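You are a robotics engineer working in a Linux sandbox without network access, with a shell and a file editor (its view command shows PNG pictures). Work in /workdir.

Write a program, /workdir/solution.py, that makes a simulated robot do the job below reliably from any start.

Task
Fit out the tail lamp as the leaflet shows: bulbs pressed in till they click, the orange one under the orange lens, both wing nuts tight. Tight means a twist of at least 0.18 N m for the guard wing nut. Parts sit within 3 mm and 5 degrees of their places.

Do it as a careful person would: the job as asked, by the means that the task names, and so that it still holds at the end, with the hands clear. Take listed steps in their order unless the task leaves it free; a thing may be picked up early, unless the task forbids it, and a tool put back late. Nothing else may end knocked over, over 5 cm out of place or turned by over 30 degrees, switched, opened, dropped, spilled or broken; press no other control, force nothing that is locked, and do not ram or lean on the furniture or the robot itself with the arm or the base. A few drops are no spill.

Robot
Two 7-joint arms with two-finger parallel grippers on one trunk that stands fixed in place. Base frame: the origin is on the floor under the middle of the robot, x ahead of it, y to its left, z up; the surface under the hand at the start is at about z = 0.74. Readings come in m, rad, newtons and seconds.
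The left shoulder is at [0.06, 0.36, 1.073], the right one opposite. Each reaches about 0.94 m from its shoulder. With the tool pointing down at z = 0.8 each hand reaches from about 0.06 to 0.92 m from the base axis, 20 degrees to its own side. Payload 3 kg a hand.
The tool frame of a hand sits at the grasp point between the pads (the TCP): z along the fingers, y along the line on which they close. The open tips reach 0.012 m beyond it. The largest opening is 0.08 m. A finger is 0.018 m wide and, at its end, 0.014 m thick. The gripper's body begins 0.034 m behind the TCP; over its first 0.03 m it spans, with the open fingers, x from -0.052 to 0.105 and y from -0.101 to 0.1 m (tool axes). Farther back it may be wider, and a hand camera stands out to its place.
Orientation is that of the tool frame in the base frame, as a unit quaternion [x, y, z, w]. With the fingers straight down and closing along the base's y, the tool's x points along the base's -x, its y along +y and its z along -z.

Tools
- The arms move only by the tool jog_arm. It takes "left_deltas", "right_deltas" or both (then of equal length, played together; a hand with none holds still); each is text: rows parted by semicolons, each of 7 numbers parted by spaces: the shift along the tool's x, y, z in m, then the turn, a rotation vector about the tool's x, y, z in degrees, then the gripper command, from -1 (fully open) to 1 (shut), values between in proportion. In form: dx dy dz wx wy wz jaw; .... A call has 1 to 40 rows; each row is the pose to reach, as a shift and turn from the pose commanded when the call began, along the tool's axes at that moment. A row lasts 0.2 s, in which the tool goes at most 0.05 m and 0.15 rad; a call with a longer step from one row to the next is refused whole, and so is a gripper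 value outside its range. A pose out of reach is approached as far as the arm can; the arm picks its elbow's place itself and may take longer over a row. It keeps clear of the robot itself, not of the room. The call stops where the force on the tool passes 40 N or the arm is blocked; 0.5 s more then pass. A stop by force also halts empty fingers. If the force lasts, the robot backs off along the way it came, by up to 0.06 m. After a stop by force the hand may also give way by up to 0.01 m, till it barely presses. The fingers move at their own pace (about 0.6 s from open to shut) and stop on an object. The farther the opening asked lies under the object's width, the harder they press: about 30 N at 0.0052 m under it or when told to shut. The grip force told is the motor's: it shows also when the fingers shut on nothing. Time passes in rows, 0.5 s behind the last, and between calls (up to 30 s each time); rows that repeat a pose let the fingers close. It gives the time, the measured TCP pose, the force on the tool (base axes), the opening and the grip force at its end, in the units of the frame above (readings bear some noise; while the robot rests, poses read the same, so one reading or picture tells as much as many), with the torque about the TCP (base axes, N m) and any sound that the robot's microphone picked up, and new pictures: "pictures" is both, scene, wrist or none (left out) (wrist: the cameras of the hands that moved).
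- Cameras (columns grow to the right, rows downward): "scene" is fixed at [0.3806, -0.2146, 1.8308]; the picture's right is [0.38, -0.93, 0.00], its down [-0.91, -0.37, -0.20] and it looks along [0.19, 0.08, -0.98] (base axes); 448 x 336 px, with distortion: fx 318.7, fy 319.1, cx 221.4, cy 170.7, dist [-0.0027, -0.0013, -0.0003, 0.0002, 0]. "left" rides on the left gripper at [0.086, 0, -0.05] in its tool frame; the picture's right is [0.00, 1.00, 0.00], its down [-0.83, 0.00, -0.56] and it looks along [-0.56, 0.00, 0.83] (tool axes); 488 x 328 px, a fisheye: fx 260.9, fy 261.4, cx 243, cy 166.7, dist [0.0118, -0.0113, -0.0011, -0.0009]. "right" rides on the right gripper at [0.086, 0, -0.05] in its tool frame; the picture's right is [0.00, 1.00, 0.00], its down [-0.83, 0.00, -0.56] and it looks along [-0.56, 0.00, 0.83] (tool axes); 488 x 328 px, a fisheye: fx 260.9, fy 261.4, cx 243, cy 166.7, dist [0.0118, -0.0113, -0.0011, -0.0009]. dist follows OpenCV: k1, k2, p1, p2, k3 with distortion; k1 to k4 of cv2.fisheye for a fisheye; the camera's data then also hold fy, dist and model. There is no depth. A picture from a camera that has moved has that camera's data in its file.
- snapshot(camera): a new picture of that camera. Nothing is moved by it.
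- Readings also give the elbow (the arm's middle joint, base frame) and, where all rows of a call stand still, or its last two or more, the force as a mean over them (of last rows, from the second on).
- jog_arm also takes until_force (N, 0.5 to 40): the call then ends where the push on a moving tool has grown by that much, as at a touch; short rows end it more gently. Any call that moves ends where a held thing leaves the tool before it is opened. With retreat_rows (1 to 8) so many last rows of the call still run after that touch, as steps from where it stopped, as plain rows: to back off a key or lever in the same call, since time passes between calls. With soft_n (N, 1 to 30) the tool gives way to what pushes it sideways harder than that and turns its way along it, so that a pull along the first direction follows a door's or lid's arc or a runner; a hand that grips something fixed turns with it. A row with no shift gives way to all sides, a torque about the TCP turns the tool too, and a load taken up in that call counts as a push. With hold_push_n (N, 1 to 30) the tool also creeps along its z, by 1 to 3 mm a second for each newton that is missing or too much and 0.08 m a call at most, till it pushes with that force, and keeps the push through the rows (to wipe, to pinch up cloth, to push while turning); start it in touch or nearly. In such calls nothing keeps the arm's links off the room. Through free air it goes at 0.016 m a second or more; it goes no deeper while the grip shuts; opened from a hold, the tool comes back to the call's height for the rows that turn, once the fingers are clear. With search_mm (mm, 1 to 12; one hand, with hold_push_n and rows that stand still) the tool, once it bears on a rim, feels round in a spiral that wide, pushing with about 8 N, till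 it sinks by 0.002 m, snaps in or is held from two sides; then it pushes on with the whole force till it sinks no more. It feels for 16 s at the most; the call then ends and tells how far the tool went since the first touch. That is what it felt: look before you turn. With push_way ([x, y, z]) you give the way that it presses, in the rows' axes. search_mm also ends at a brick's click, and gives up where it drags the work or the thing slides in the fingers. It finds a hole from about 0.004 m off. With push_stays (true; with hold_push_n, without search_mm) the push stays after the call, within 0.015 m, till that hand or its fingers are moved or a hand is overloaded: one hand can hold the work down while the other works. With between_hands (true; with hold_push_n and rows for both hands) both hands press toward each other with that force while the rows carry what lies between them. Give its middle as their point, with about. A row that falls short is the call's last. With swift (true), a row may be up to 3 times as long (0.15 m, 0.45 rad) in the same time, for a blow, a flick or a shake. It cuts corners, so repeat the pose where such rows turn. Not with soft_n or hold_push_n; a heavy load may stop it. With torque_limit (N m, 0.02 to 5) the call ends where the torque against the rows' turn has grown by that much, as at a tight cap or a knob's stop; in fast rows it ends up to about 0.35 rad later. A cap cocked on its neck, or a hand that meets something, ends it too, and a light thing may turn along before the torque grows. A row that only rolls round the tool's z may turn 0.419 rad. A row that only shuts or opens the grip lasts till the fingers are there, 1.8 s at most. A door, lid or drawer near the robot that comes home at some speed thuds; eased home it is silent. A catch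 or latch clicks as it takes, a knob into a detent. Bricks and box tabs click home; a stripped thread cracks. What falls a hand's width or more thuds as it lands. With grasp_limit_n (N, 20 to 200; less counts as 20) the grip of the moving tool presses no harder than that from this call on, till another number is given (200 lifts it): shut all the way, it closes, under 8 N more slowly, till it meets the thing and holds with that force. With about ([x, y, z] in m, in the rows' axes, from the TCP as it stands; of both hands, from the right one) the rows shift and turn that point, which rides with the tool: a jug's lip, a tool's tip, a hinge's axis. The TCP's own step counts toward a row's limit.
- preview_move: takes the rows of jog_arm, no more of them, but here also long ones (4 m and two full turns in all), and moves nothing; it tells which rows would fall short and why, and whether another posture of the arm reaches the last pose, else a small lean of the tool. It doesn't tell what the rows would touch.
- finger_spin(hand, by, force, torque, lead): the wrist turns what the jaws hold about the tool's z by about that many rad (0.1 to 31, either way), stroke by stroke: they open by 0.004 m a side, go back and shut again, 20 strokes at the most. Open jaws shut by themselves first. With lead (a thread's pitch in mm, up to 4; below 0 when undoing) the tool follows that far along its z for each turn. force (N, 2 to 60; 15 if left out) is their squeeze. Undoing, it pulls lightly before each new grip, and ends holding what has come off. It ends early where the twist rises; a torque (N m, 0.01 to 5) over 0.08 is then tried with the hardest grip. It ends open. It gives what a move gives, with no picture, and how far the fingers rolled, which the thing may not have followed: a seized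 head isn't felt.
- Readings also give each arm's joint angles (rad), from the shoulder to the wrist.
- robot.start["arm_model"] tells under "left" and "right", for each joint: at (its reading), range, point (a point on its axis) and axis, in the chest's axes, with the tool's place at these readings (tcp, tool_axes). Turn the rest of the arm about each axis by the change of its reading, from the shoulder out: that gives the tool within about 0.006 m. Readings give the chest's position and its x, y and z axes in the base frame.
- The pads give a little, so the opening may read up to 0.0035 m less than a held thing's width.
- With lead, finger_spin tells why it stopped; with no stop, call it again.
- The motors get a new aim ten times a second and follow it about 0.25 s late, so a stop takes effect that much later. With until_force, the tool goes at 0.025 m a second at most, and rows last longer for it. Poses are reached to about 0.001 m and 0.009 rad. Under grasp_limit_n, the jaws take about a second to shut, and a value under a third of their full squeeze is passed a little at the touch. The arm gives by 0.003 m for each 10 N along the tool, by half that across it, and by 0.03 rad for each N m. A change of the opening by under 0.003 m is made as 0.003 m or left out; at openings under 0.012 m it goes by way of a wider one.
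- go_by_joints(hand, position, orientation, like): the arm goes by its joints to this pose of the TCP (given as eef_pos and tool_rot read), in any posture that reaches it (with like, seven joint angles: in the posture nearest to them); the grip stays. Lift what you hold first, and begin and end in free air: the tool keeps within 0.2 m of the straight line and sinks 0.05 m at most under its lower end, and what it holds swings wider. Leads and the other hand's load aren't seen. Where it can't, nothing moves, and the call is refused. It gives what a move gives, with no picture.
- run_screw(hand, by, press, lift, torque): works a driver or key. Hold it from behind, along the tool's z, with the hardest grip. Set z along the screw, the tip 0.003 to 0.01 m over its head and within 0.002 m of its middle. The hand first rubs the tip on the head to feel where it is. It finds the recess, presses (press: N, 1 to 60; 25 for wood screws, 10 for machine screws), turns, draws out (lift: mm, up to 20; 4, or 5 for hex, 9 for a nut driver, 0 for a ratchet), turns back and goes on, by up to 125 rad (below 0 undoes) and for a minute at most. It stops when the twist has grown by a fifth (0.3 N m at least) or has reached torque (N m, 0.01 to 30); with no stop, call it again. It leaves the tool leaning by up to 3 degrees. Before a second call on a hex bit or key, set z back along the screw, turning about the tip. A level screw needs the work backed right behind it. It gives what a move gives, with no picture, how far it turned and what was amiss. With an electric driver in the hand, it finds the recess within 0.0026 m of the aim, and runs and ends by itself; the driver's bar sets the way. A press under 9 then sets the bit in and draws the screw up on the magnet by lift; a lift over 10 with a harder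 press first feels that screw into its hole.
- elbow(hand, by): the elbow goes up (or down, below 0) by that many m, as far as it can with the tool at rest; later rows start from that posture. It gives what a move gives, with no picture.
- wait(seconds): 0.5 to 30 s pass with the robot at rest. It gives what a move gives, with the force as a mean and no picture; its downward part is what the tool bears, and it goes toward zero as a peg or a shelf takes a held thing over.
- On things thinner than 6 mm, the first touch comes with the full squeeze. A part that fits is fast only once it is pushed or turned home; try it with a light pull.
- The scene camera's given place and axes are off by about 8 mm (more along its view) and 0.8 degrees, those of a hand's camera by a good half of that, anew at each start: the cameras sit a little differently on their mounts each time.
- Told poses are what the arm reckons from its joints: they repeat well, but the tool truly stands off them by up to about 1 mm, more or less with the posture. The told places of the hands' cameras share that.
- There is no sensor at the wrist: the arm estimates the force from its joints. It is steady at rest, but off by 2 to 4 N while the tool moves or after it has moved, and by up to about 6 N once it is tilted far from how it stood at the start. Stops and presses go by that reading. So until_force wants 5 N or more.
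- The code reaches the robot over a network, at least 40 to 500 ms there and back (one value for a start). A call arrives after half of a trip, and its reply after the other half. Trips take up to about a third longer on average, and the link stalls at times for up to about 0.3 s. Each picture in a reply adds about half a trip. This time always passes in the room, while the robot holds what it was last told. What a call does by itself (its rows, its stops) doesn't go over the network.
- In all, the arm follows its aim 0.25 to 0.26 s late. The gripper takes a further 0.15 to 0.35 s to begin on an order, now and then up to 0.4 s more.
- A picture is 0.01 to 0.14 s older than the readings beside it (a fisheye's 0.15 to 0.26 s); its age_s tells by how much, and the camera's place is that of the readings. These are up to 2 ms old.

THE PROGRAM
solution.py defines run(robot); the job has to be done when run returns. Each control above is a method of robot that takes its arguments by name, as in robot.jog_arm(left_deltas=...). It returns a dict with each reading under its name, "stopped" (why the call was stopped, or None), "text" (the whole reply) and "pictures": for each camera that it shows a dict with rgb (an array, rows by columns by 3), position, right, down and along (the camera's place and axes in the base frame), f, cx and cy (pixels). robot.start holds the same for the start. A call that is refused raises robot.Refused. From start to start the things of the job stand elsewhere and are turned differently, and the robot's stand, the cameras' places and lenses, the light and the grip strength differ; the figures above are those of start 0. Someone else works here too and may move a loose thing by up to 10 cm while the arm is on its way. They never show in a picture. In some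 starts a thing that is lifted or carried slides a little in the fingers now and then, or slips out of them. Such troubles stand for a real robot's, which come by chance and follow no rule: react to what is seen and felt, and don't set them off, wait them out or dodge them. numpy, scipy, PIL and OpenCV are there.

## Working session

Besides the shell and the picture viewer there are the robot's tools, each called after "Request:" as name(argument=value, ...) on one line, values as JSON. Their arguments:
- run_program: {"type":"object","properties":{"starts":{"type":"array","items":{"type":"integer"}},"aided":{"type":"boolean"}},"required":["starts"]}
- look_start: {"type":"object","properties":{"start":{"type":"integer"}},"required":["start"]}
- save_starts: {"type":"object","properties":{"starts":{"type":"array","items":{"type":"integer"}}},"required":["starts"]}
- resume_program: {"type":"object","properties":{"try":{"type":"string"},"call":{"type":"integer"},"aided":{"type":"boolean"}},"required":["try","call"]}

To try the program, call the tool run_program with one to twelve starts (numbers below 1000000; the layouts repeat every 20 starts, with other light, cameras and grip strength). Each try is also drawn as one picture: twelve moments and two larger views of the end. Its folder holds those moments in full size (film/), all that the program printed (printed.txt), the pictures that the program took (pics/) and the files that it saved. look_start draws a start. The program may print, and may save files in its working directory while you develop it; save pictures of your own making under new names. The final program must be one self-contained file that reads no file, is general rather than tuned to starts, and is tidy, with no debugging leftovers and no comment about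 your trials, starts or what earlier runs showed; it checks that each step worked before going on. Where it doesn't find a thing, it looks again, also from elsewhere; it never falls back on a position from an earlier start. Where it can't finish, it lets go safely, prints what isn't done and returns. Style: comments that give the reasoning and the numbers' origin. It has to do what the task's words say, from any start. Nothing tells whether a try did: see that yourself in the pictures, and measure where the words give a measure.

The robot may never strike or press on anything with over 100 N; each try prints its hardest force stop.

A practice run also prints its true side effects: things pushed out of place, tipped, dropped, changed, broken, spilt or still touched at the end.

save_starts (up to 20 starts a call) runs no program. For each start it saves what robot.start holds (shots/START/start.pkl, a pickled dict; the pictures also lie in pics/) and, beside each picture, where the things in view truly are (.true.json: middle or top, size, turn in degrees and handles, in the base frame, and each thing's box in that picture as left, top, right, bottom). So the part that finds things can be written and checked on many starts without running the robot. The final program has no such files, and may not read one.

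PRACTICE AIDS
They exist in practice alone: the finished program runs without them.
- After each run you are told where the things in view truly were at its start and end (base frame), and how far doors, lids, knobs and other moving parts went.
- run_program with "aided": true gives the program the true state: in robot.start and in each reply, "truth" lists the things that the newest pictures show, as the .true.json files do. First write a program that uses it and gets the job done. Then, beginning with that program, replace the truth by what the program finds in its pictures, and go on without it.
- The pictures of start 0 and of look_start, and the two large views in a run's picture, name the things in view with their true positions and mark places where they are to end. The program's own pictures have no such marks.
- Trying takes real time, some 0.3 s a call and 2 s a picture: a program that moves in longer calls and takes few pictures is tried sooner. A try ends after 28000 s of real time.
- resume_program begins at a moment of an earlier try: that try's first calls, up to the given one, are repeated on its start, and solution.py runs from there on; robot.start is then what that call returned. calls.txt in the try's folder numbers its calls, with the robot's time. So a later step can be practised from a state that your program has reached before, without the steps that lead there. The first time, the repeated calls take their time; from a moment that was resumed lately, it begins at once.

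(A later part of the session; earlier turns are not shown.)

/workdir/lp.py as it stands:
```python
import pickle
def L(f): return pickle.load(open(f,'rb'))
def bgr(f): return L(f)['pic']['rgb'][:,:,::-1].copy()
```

View /workdir/v/m.png

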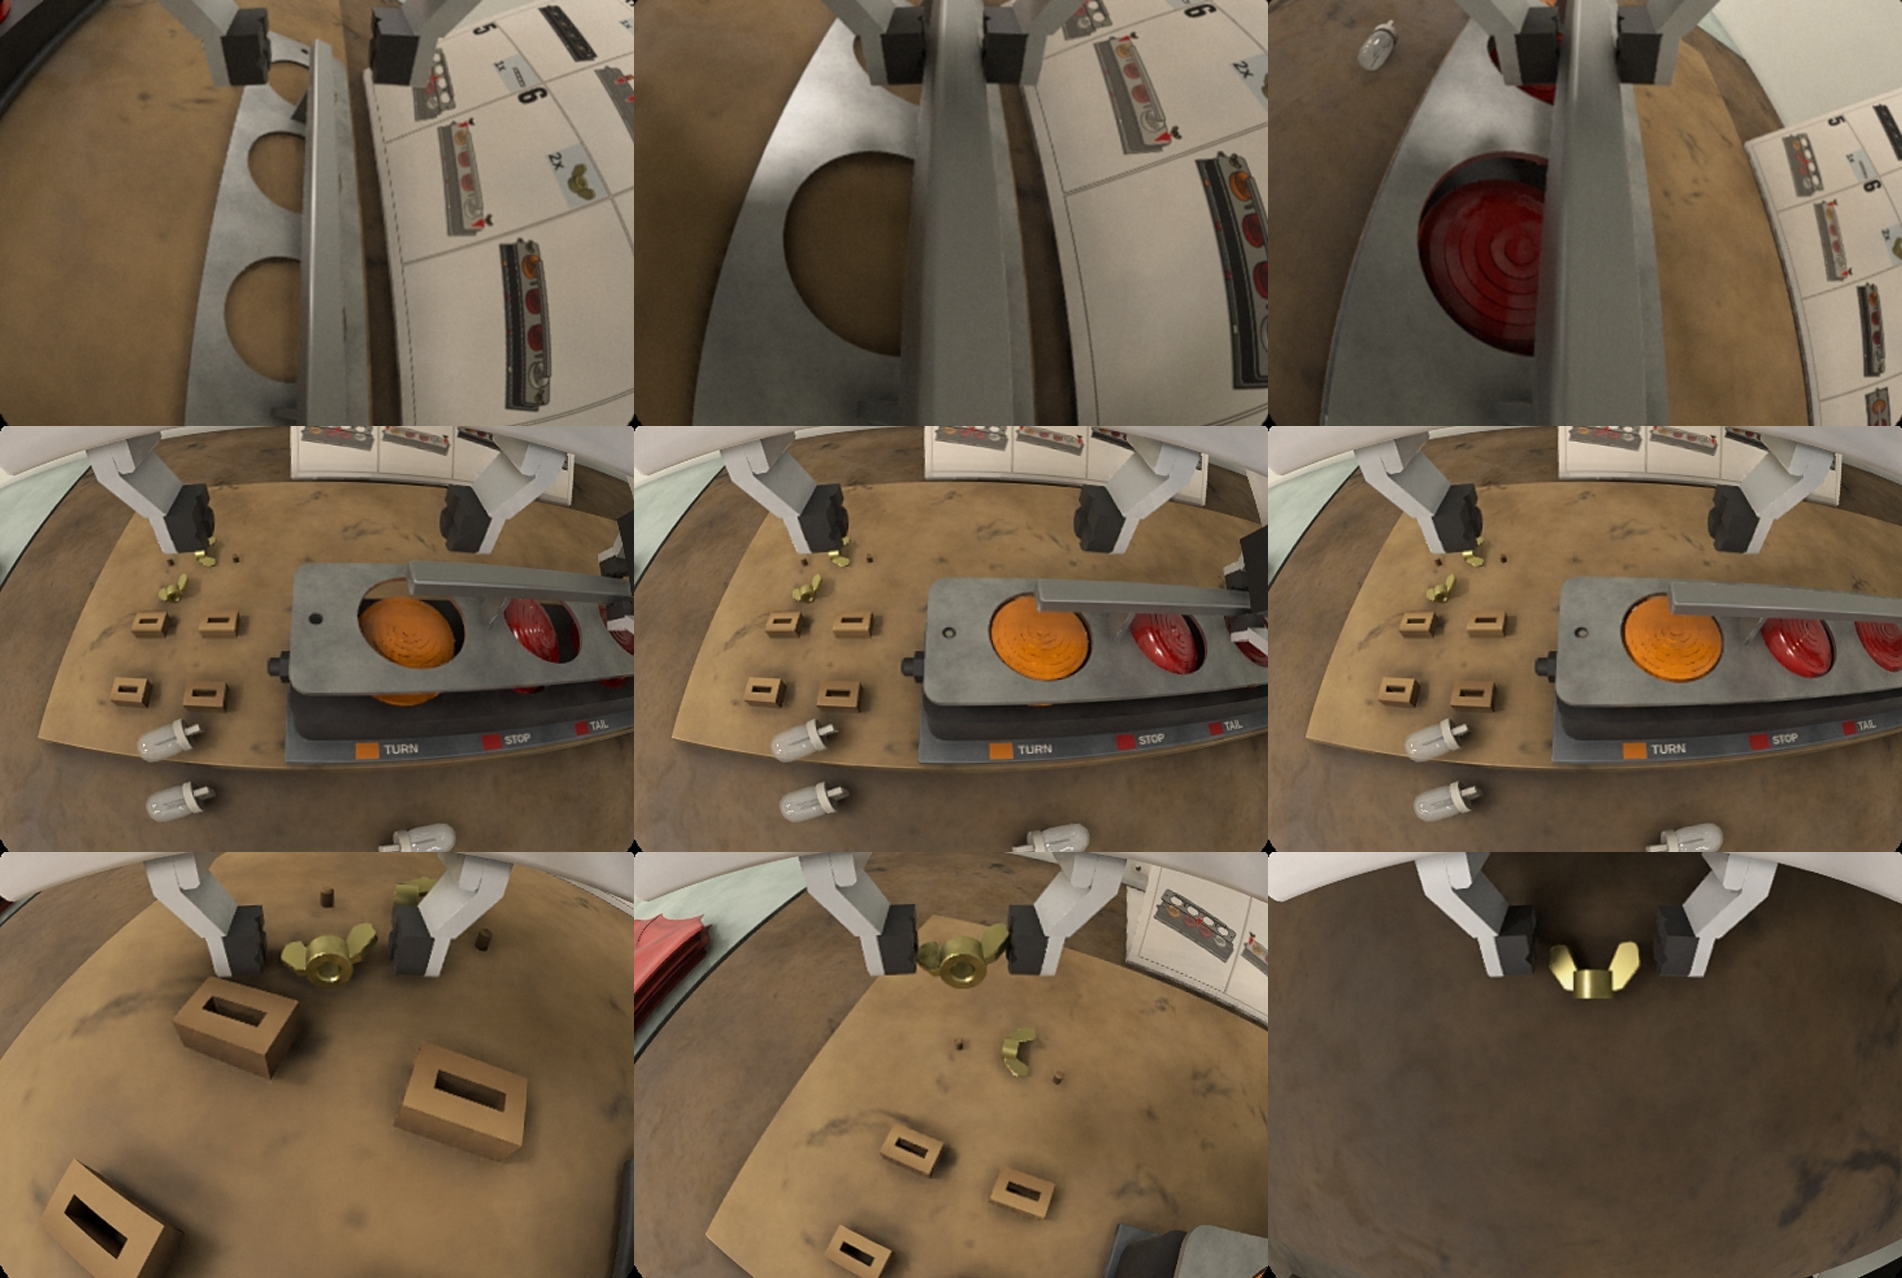

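```bash
cd /workdir; ls; ls dev runs; cat dev/base1.py
```

```text
cal0.py
dev
fix0.pkl
lp.py
m0.py
m1.py
m2.py
m3.py
m4.py
mont.py
pics
runs
shots
solution.py
start0
truth.py
v
dev:
base0.py
base1.py
cam0.py

runs:
002_start1
003_start0
004_start0
005_start0
006_start0
007_start0
008_start0
009_start0
import numpy as np, cv2, pickle, os
from scipy.spatial.transform import Rotation as Rot
DOWN=np.diag([-1.,1.,-1.]); Z=np.array([0,0,1.])
def rz(d): return Rot.from_euler('z',d,degrees=True).as_matrix()
def ry(d): return Rot.from_euler('y',d,degrees=True).as_matrix()
def rx(d): return Rot.from_euler('x',d,degrees=True).as_matrix()
def frame(x,z):
    x=np.array(x,float);z=np.array(z,float); return np.column_stack([x,np.cross(z,x),z])
def jaw(w): return float(np.clip(1-w/0.04,-1,1))
class Arm:
    def __init__(s,bot,h): s.b=bot; s.h=h; s.jaw=-1; s.side=1 if h=='left' else -1
    def get(s,k): return s.b.last[s.h+'_'+k]
    @property
    def p(s): return np.array(s.get('eef_pos'))
    @property
    def R(s): return Rot.from_quat(s.get('tool_rot')).as_matrix()
    def split(s,p,R):
        ax=np.cross(-Z,R[:,2]); n=np.linalg.norm(ax); sw=ax/max(n,1e-9)*np.arctan2(n,-R[2,2])
        M=Rot.from_rotvec(-sw).as_matrix()@R@DOWN.T; yaw=np.degrees(np.arctan2(M[1,0],M[0,0]))
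        mid=np.degrees(np.arctan2(p[1]-0.36*s.side,p[0]-0.06))-45*s.side
        return sw,(yaw-mid+180)%360-180+mid
    def rows(s,poses,jaws=None):
        p0,R0=s.p,s.R
        return ';'.join(' '.join(f'{v:.5f}' for v in [*(R0.T@(p-p0)),*Rot.from_matrix(R0.T@R).as_rotvec(degrees=True),s.jaw]) for p,R in poses)
    def jog(s,rows,**kw):
        s.b.last=s.b.r.jog_arm(**{s.h+'_deltas':rows},**kw)
        if s.b.last['stopped']: print(s.h,'stopped:',s.b.last['stopped'])
        s.note(); return s.b.last
    def note(s):
        for l in s.b.last['text'].split('\n'):
            k=l.split(':')[0]
            if k not in s.b.last and 'joints allow' not in l and l.strip(): print('   NOTE',l)
    def move(s,p,R=None,w=None,step=0.04,astep=0.13,hold=0,**kw):
        if w is not None: s.jaw=jaw(w)
        p=np.array(p,float); R=s.R if R is None else R
        while True:
            p0=s.p; (s0,y0),(s1,y1)=s.split(p0,s.R),s.split(p,R)
            n=int(max(1,np.ceil(np.linalg.norm(p-p0)/step),np.ceil((np.linalg.norm(s1-s0)+np.radians(abs(y1-y0)))/astep)))
            m=min(n,40-hold,int(170/max(abs(y1-y0)+np.degrees(np.linalg.norm(s1-s0)),1e-6)*n))
            fr=[(i+1)/n for i in range(m)]; fr+=[fr[-1]]*hold
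            s.jog(s.rows([(p0+(p-p0)*f,Rot.from_rotvec(s0+(s1-s0)*f).as_matrix()@rz(y0+(y1-y0)*f)@DOWN) for f in fr]),**kw)
            if m==n or s.b.last['stopped']: return s.b.last
    def err(s,p,R): return np.round(1000*(s.p-p),1),np.round(Rot.from_matrix(s.R@R.T).as_rotvec(degrees=True),2)
    def settle(s,p,R,tol=0.0003):
        for i in range(5):
            e=np.array(p)-s.p; w=Rot.from_matrix(R@s.R.T).as_rotvec()
            if np.linalg.norm(e)<tol and np.linalg.norm(w)<0.005: break
            s.jog(s.rows([(s.p+0.6*e,Rot.from_rotvec(0.6*w).as_matrix()@s.R)]*2))
        print('   settle',i,*s.err(p,R))
    def grip(s,w,**kw):
        s.jaw=jaw(w); s.jog(f'0 0 0 0 0 0 {s.jaw}',**kw); print(s.h,'grip',s.get('gripper_width'),s.get('finger_force'),s.get('contact_force'))
    def state(s,t=''): print(t,s.h,s.get('eef_pos'),'F',s.get('contact_force'),'T',s.get('wrist_torque'),'w',s.get('gripper_width'),s.get('finger_force'),'j7',s.get('joint angles')[6])
class Bot:
    def __init__(s,robot):
        s.r=robot; s.last=robot.start; s.n=0; s.L=Arm(s,'left'); s.Rt=Arm(s,'right')
    def snap(s,c,name=None):
        r=s.r.snapshot(camera=c); pic=r['pictures'][c]
        pickle.dump(dict(pic=pic,last={k:v for k,v in s.last.items() if k!='pictures'},truth=r.get('truth')),open(f'{name or s.n}.pkl','wb')); s.n+=1
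        s.truth=r.get('truth')
        return pic
    def tell(s,key):
        for t in s.truth or []:
            if key in t['name']: print('   TRUE',t['name'],t['centre'],t['yaw'],t['tilt'])
CAMP=np.array([0.086,0,-0.05]); CAMA=np.array([-0.5625,0,0.8268])
def view(target,dist,R):
    return np.array(target)-R@(CAMP+CAMA*dist),R
```

```bash
cd /workdir; cat dev/cam0.py; cat dev/cal0.py; cat dev/m0.py dev/m1.py dev/lp.py dev/mont.py dev/truth.py; diff solution.py dev/base1.py
```

```text
import numpy as np, cv2, pickle
from scipy.spatial.transform import Rotation as Rot
from scipy.optimize import least_squares
class View:
    def __init__(s,pic,fix=None):
        s.pic=pic; s.rgb=pic['rgb']; s.f=np.array([pic['f'],pic.get('fy',pic['f'])]); s.c=np.array([pic['cx'],pic['cy']]); s.k=np.array(pic['dist'])
        s.p0=np.array(pic['position']); R=np.column_stack([pic['right'],pic['down'],pic['along']])
        u,_,vt=np.linalg.svd(R); s.R0=u@vt; s.set(np.zeros(6) if fix is None else fix)
    def set(s,fix):
        s.p=s.p0+s.R0@fix[:3]; s.R=s.R0@Rot.from_rotvec(fix[3:]).as_matrix(); return s
    def px(s,P):
        q=(np.asarray(P)-s.p)@s.R; r=np.hypot(q[...,0],q[...,1])+1e-12; t=np.arctan2(r,q[...,2]); t2=t*t; k=s.k
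        d=t*(1+t2*(k[0]+t2*(k[1]+t2*(k[2]+t2*k[3]))))
        return q[...,:2]*(d/r)[...,None]*s.f+s.c
    def ray(s,uv):
        m=(np.asarray(uv,float)-s.c)/s.f; d=np.hypot(m[...,0],m[...,1])+1e-12; t=d.copy(); k=s.k
        for _ in range(6):
            t2=t*t; t=d/(1+t2*(k[0]+t2*(k[1]+t2*(k[2]+t2*k[3]))))
        return np.concatenate([m*(np.sin(t)/d)[...,None],np.cos(t)[...,None]],-1)@s.R.T
    def onz(s,uv,z):
        r=s.ray(uv); return s.p+r*((z-s.p[2])/r[...,2])[...,None]
    def sample(s,P,img=None):
        uv=s.px(P).astype(np.float32); return cv2.remap(s.rgb if img is None else img,uv[...,0],uv[...,1],cv2.INTER_CUBIC)
    def ortho(s,c,hx,hy,res):
        gx,gy=np.meshgrid(np.arange(hx,-hx-1e-9,-res),np.arange(hy,-hy-1e-9,-res),indexing='ij')
        P=np.stack([c[0]+gx,c[1]+gy,c[2]+0*gx],-1); return s.sample(P),P
def tri(views,uvs):
    A=np.zeros((3,3));b=np.zeros(3)
    for v,uv in zip(views,uvs):
        r=v.ray(np.array(uv,float)); M=np.eye(3)-np.outer(r,r); A+=M; b+=M@v.p
    P=np.linalg.solve(A,b); return P,[np.round(v.px(P)-uv,1) for v,uv in zip(views,uvs)]
67,94d66
< def run(robot):
<     b=Bot(robot); L,R=b.L,b.Rt
<     H=np.array([0.6033,-0.0296,0.790])
<     G=ry(-28)@rz(90)@DOWN; g=np.array([0.82,-0.0296,0.787])-G[:,2]*0.004
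<     R.move(g-G[:,2]*0.07,G,w=0.03); b.snap('right'); R.move(g-G[:,2]*0.02,G); R.move(g,G,step=0.01,until_force=10); b.snap('right')
<     R.grip(0,grasp_limit_n=60); b.snap('right'); b.tell('lamp guard')
<     R.move(g+[-0.03,0,0.09],G,step=0.02); R.state(); b.snap('right'); b.tell('lamp guard')
<     p=g+[H[0]-0.82,0,0.04]
<     R.move(p+Z*0.05,G); R.move(p+Z*0.03,G); R.settle(p+Z*0.03,G); b.snap('right'); b.tell('lamp guard')
<     L.move(*view([0.6,0.14,0.81],0.17,DOWN),hold=2); b.snap('left')
<     R.move(p-Z*0.002,G,step=0.003,until_force=8); R.state(); print(R.err(p,G)); b.snap('left'); b.tell('lamp guard')
<     R.grip(0.03); R.move(R.p-G[:,2]*0.06); b.snap('left'); b.tell('lamp guard')
<     R.move([0.5,-0.3,1.0],DOWN)
<     # nut A
<     c=np.array([0.686,0.269,0.759]); u=np.array([0.92,0.39,0]); G=frame(-u,-Z); g=c+u*0.0025; g[2]=0.752+0.013
<     L.move(g+Z*0.12,G,w=0.042); L.move(g+Z*0.04,G); L.settle(g+Z*0.04,G); b.snap('left'); L.move(g,G,step=0.008,until_force=8); L.state(); b.snap('left')
<     L.grip(0,grasp_limit_n=20); L.move(g+Z*0.1,G); b.snap('left'); b.tell('nut')
<     S=np.array([0.45,0.27,0.740]); L.move(S+Z*0.1,DOWN); L.move(S+Z*0.025,DOWN); L.move(S+Z*0.013,DOWN,step=0.003,until_force=6); L.state(); L.grip(0.04); b.snap('left'); b.tell('nut')
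<     k=S+Z*0.007    # contact point
<     T1=ry(48)@DOWN; off=np.array([0.0055,0,0.006])
<     L.move(S+Z*0.02,DOWN); L.move(k-T1@off+Z*0.004,T1); L.move(k-T1@off,T1,step=0.002,until_force=6); L.state(); b.snap('left'); b.tell('nut')
<     L.grip(0); L.move(L.p+Z*0.03); b.snap('left'); b.tell('nut')
<     T2=ry(-32)@DOWN; k2=S+Z*0.013
<     L.move(k2-T2@off+Z*0.02,T2); b.snap('left'); b.tell('nut')
<     L.move(k2-T2@off,T2,step=0.002,until_force=6); L.state(); b.snap('left'); b.tell('nut')
<     L.grip(0.045); b.snap('left'); b.tell('nut')
<     L.move(L.p+Z*0.04); L.move(S+Z*0.06,DOWN,hold=2); b.snap('left'); b.tell('nut')
<     L.move(S+Z*0.06,rz(-90)@DOWN,hold=2); b.snap('left')cat: dev/cal0.py: No such file or directory
cat: dev/m0.py: No such file or directory
cat: dev/m1.py: No such file or directory
cat: dev/lp.py: No such file or directory
cat: dev/mont.py: No such file or directory
cat: dev/truth.py: No such file or directory
```

```bash
cd /workdir; for f in cal0.py m0.py m1.py lp.py mont.py truth.py; do echo "--- $f"; cat $f; done; cat runs/009_start0/printed.txt; ls runs/009_start0 runs/009_start0/pics
```

```text
--- cal0.py
import sys; sys.path.insert(0,'dev')
from cam0 import *; from lp import *; from mont import mont
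fixes={}
for h in ('left','right'):
    V=[View(L(f'runs/004_start0/cal_{h}_{k}.pkl')['pic']) for k in range(8)]
    obs=[];ims=[]
    for vi,v in enumerate(V):
        for i in range(4):
            c=np.array([0.6,-0.03+(1.5-i)*0.08,0.775])
            for it in range(2):
                im,P=v.ortho(c,0.022,0.022,0.0002)
                g=im.astype(float).mean(2); m=(g>(np.percentile(g,95)+np.percentile(g,30))/2).astype(np.uint8)
                cs,_=cv2.findContours(m,cv2.RETR_EXTERNAL,cv2.CHAIN_APPROX_NONE)
                if not cs: break
                ct=max(cs,key=cv2.contourArea); (u,w),r=cv2.minEnclosingCircle(ct); a=cv2.contourArea(ct)
                M=cv2.moments(ct); 
                if M['m00']==0: break
                u,w=M['m10']/M['m00'],M['m01']/M['m00']
                c=P[0,0]-[w*0.0002,u*0.0002,0]
            ok=a/(np.pi*r*r)>0.88 and 0.008<r*0.0002<0.016
            ims.append(im[:,:,::-1]//(1 if ok else 2))
            if ok: obs.append((vi,i,v.px(c),np.sqrt(a/np.pi)*0.0002))
    mont(ims,f'v/m_{h}.png',0.7,8)
    def res(x):
        for v in V: v.set(x[:6])
        return np.concatenate([V[vi].px(x[6:9]+(1.5-i)*x[10]*np.array([-np.sin(x[9]),np.cos(x[9]),0]))-uv for vi,i,uv,r in obs]+[x[:3]/0.005*0.2,x[3:6]/0.01*0.2])
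    o=least_squares(res,np.r_[np.zeros(6),0.6,-0.03,0.775,0,0.08],x_scale=0.001)
    print(h,len(obs),np.round(o.x[:3]*1000,2),np.round(np.degrees(o.x[3:6]),2),np.round(o.x[6:],4),'rms',o.fun[:-6].std(),'r',np.mean([r for *_,r in obs]))
    print(np.round(o.fun[:-6].reshape(-1,2).T,1))
    fixes[h]=o.x[:6]
pickle.dump(fixes,open('fix0.pkl','wb'))
--- m0.py
import sys; sys.path.insert(0,'dev')
from cam0 import *; from lp import *; from mont import mont
F=pickle.load(open('fix0.pkl','rb'))
def V3(i): return View(L(f'runs/003_start0/{i}.pkl')['pic'],F['left' if i<13 else 'right'])
def V4(h,k): return View(L(f'runs/004_start0/cal_{h}_{k}.pkl')['pic'],F[h])
def circ(c,r,n=60):
    a=np.linspace(0,2*np.pi,n); return np.array(c)+np.c_[r*np.cos(a),r*np.sin(a),0*a]
def crop(v,c,half,curves=(),size=480):
    uv=v.px(np.array(c)); hp=half/np.linalg.norm(np.array(c)-v.p)*v.f[0]; s=size/(2*hp)
    A=np.array([[-s,0,size/2+s*uv[0]],[0,-s,size/2+s*uv[1]]])
    im=cv2.warpAffine(v.rgb[:,:,::-1],A,(size,size),flags=cv2.INTER_CUBIC)
    im=np.clip((im/255.)**0.7*255,0,255).astype(np.uint8)
    for C in curves:
        q=v.px(np.array(C))@A[:,:2].T+A[:,2]
        for p in q: cv2.circle(im,(int(p[0]*16),int(p[1]*16)),12,(0,255,0),-1,cv2.LINE_AA,4)
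    return im
def line(a,b,n=20): return np.linspace(a,b,n)
if __name__=='__main__':
    H=np.array([0.6028,-0.03,0]); s1=H+[0,0.126,0]; st=H+[0,0.176,0]
    cv=[circ(s1+[0,0,0.786],0.030),circ(s1+[0,0,0.7736],0.011,24),circ(st+[0,0,0.789],0.007,20),circ(st+[0,0,0.812],0.003,10)]
    ims=[crop(v,s1+[0,0.015,0.786],0.06,cv) for v in (V3(6),V3(12),V3(7),V4('left',6))]
    c=np.array([0.715,0.02,0]); cv=[circ(c+[0,0,0.756],0.033),circ(c+[0,0,0.783],0.027)]
    ims+=[crop(v,c+[0,0,0.77],0.05,cv) for v in (V3(11),V3(7))]
    c=np.array([0.715,-0.18,0]); cv=[circ(c+[0,0,0.756],0.033),circ(c+[0,0,0.783],0.027)]
    ims+=[crop(v,c+[0,0,0.77],0.05,cv) for v in (V3(14),V3(13))]
    c=np.array([0.64,-0.378,0]); cv=[circ(c+[0,0,0.752],0.029),circ(c+[0,0,0.774],0.029),circ(c+[0,0,0.752],0.011,24)]
    ims+=[crop(v,c+[0,0,0.77],0.05,cv) for v in (V3(13),V3(15))]
    c=np.array([0.82,-0.03,0]); cv=[circ(c+[0,y,0.754],0.03) for y in(-.126,-.042,.042,.126)]+[circ(c+[0,y,0.754],0.0035,10) for y in(-.176,.176)]+[line(c+[x,-.14,z],c+[x,.14,z],50) for x in(-.004,.004) for z in (0.79,)]+[line(c+[x,-.188,0.754],c+[x,.188,0.754],50) for x in(-.04,.04)]
    ims+=[crop(V3(14),c+[0,-0.12,0.77],0.08,cv),crop(V3(5),c+[0,0.12,0.77],0.08,cv)]
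    mont(ims,'v/m.png',1,4)
--- m1.py
from m0 import *
def plane(v,c,ex,ey,hx,hy,res=0.0001,grid=0.005):
    gx,gy=np.meshgrid(np.arange(-hx,hx+1e-9,res),np.arange(-hy,hy+1e-9,res))
    P=np.array(c)+gx[...,None]*np.array(ex)+gy[...,None]*np.array(ey)
    im=v.sample(P)[:,:,::-1]; im=np.clip((im/255.)**0.7*255,0,255).astype(np.uint8).copy()
    for x in np.arange(-int(hx/grid+1e-6),int(hx/grid+1e-6)+1)*grid:
        for y in np.arange(-int(hy/grid+1e-6),int(hy/grid+1e-6)+1)*grid:
            cv2.circle(im,(int(round((x+hx)/res)),int(round((y+hy)/res))),2 if abs(x)>1e-9 and abs(y)>1e-9 else 3,(0,255,0) if abs(x)>1e-9 and abs(y)>1e-9 else (0,0,255),-1)
    return im
def dirs(a): a=np.radians(a); return [np.cos(a),np.sin(a),0],[np.sin(a),-np.cos(a),0]
if __name__=='__main__':
    ims=[plane(V3(8),[0.519,0.232,0.75],*dirs(114),0.03,0.02),plane(V3(8),[0.557,0.239,0.762],*dirs(116),0.03,0.02),plane(V3(9),[0.624,0.402,0.75],*dirs(178),0.03,0.02)]
    ims+=[plane(V3(9),[0.686,0.269,0.759],*dirs(113),0.03,0.02),plane(V3(9),[0.732,0.249,0.759],*dirs(8),0.03,0.02),plane(V3(10),[0.686,0.269,0.759],*dirs(113),0.03,0.02)]
    ims+=[plane(V3(9),[0.718,0.26,0.752],*dirs(90),0.06,0.04,0.0002,0.01),plane(V3(12),[0.82,0.054,0.76],[1,0,0],[0,0,-1],0.06,0.04,0.0002,0.01),plane(V3(14),[0.82,-0.114,0.77],[1,0,0],[0,0,-1],0.06,0.04,0.0002,0.01)]
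    mont(ims,'v/m.png',1,3)
    # leaflet corners in the rotated 2x montage (scaled by 1916/1952)
    k=1952/1916
    def uv(x,y,col,row): return np.array([487,327])-(np.array([x*k-976*col,y*k-656*row])-0.5)/2
    print(tri([V3(0),V3(1),V3(2),V3(4)],[uv(344,582,0,0),uv(1174,567,1,0),uv(175,1201,0,1),uv(150,1757,0,2)]))
    print(tri([V3(0),V3(1),V3(2),V3(4)],[uv(877,536,0,0),uv(1742,561,1,0),uv(744,1213,0,1),uv(853,1753,0,2)]))
    print(tri([V3(0),V3(1),V3(2),V3(3)],[uv(333,130,0,0),uv(1157,146,1,0),uv(161,794,0,1),uv(1114,782,1,1)]))
--- lp.py
import pickle
def L(f): return pickle.load(open(f,'rb'))
def bgr(f): return L(f)['pic']['rgb'][:,:,::-1].copy()
--- mont.py
import sys,cv2,numpy as np
def mont(files,out,scale=2,cols=2,rot=False):
    ims=[]
    for f in files:
        im=cv2.imread(f) if isinstance(f,str) else f
        if rot: im=im[::-1,::-1]
        im=cv2.resize(im,None,fx=scale,fy=scale,interpolation=cv2.INTER_CUBIC)
        if isinstance(f,str): cv2.putText(im,f.split('/')[-1],(5,20),0,0.6,(0,255,255),2)
        ims.append(im)
    H=max(i.shape[0] for i in ims);W=max(i.shape[1] for i in ims)
    ims=[cv2.copyMakeBorder(i,0,H-i.shape[0],0,W-i.shape[1],0) for i in ims]
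    while len(ims)%cols: ims.append(ims[0]*0)
    cv2.imwrite(out,np.vstack([np.hstack(ims[i:i+cols]) for i in range(0,len(ims),cols)]))
if __name__=='__main__':
    mont(sys.argv[4:],'v/m.png',float(sys.argv[1]),int(sys.argv[2]),sys.argv[3]=='r')
--- truth.py
import json,pickle,glob
def things(s):
    out=[]
    for c in ['scene','left','right']:
        d=json.load(open(f'shots/{s}/pics/000_{c}.true.json'))
        for t in d['things']:
            if not any(t['name']==o['name'] and t['centre']==o['centre'] for o in out): out.append(t)
    return sorted(out,key=lambda t:t['name'])
if __name__=='__main__':
    for s in range(20):
        st=pickle.load(open(f'shots/{s}/start.pkl','rb'))
        print('==',s,st['left_eef_pos'],st['right_eef_pos'],st['chest position'])
        for t in things(s):
            print('  ',t['name'][:14].ljust(14),*t['centre'],'yaw',t['yaw'],'tilt',t['tilt'],t['foot_top_z'], {k:v for k,v in t.items() if k not in('name','centre','yaw','tilt','foot_top_z','box','size')} or '', t['size'] if 'hous' in t['name'] else '')
right grip 0.0164 30.1 [-3.2, -0.4, -0.2]
   TRUE lamp guard [0.821, -0.03, 0.771] -90.0 0
 right [0.7884, -0.0306, 0.8796] F [-1.6, -0.1, -4.0] T [0.11, -0.2, 0.03] w 0.0164 30.5 j7 -0.984
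   TRUE lamp guard [0.792, -0.031, 0.86] -89.0 1
   settle 4 [-0.3  0.3 -0. ] [ 0.06 -0.25  0.1 ]
   TRUE lamp guard [0.604, -0.03, 0.84] -90.0 0
right stopped: stopped in row 6 (right hand): the force on the tool changed by as much as was asked; the commanded pose now lies on the row's line, as far along as the tool got
 right [0.6009, -0.0288, 0.8497] F [-0.2, 1.5, -3.3] T [0.15, -0.09, -0.05] w 0.0164 29.8 j7 -0.613
(array([-0.5,  0.8, 19.2]), array([ 0.22, -0.25,  0.14]))
   TRUE lamp guard [0.604, -0.03, 0.83] -90.0 0
right grip 0.0304 0.0 [-1.0, 0.9, -0.3]
   TRUE lamp guard [0.603, -0.029, 0.826] -90.0 2
   settle 3 [ 0.1 -0.2 -0.1] [ 0.    0.   -0.02]
 left [0.6883, 0.27, 0.7647] F [-0.5, 0.6, 0.5] T [0.03, 0.03, 0.13] w 0.042 0.2 j7 0.866
left grip 0.03 17.8 [-0.3, 0.6, 0.5]
   TRUE guard wing nut [0.685, 0.269, 0.859] 113.0 90
   TRUE guard wing nut [0.732, 0.249, 0.759] 8.0 90
 left [0.4507, 0.27, 0.7531] F [0.6, 1.0, 0.4] T [-0.09, 0.24, 0.03] w 0.03 17.2 j7 0.84
left grip 0.04 0.0 [0.7, 0.7, 0.7]
   TRUE guard wing nut [0.448, 0.27, 0.747] 90.0 90
   TRUE guard wing nut [0.732, 0.249, 0.759] 8.0 90
left stopped: stopped in row 7 (left hand): the force on the tool passed its limit at 40 N (the readings are from after the stop); the commanded pose is now the measured one
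left stopped: stopped in row 3 (left hand): the force on the tool changed by as much as was asked; the commanded pose now lies on the row's line, as far along as the tool got
 left [0.4593, 0.2693, 0.7549] F [-0.6, 0.8, 0.9] T [-0.13, -0.03, -0.02] w 0.04 0.1 j7 0.4
   TRUE guard wing nut [0.448, 0.27, 0.747] 90.0 90
   TRUE guard wing nut [0.732, 0.249, 0.759] 8.0 90
left stopped: stopped in row 1 (left hand): the held thing left the tool; the commanded pose is now the measured one
left grip 0.0 0.0 [-0.3, 1.1, 2.1]
   TRUE guard wing nut [0.437, 0.266, 0.747] 47.0 90
   TRUE guard wing nut [0.732, 0.249, 0.759] 8.0 90
   TRUE guard wing nut [0.437, 0.266, 0.747] 47.0 90
   TRUE guard wing nut [0.732, 0.249, 0.759] 8.0 90
 left [0.4502, 0.2704, 0.7606] F [-0.9, 1.5, 0.3] T [0.11, 0.0, 0.05] w 0.0 0.1 j7 1.813
   TRUE guard wing nut [0.437, 0.266, 0.747] 47.0 90
   TRUE guard wing nut [0.732, 0.249, 0.759] 8.0 90
left grip 0.0448 0.0 [-0.8, 1.6, 0.3]
   TRUE guard wing nut [0.437, 0.266, 0.747] 47.0 90
   TRUE guard wing nut [0.732, 0.249, 0.759] 8.0 90
   TRUE guard wing nut [0.437, 0.266, 0.747] 47.0 90
   TRUE guard wing nut [0.732, 0.249, 0.759] 8.0 90
runs/009_start0:
0.pkl
1.pkl
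10.pkl
11.pkl
12.pkl
13.pkl
14.pkl
15.pkl
16.pkl
17.pkl
18.pkl
2.pkl
3.pkl
4.pkl
5.pkl
6.pkl
7.pkl
8.pkl
9.pkl
calls.txt
film
film.png
pics
printed.txt
solution.py

runs/009_start0/pics:
283_scene.json
283_scene.png
285_right.json
285_right.png
288_right.json
288_right.png
290_right.json
290_right.png
292_right.json
292_right.png
300_right.json
300_right.png
303_left.json
303_left.png
305_left.json
305_left.png
308_left.json
308_left.png
315_left.json
315_left.png
317_left.json
317_left.png
321_left.json
321_left.png
326_left.json
326_left.png
330_left.json
330_left.png
333_left.json
333_left.png
335_left.json
335_left.png
338_left.json
338_left.png
340_left.json
340_left.png
343_left.json
343_left.png
345_left.json
345_left.png
```

View /workdir/start0/pics/000_scene.png

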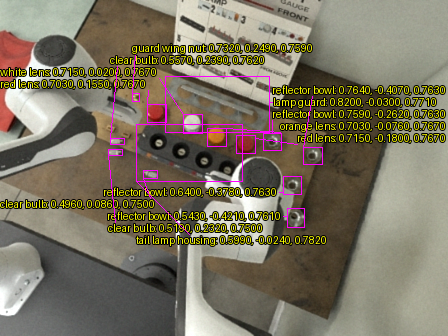

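```bash
cd /workdir; python mont.py 2 2 r runs/009_start0/pics/303_left.png runs/009_start0/pics/305_left.png runs/009_start0/pics/308_left.png runs/009_start0/pics/315_left.png runs/009_start0/pics/321_left.png runs/009_start0/pics/326_left.png
```

```text
(no output)
```

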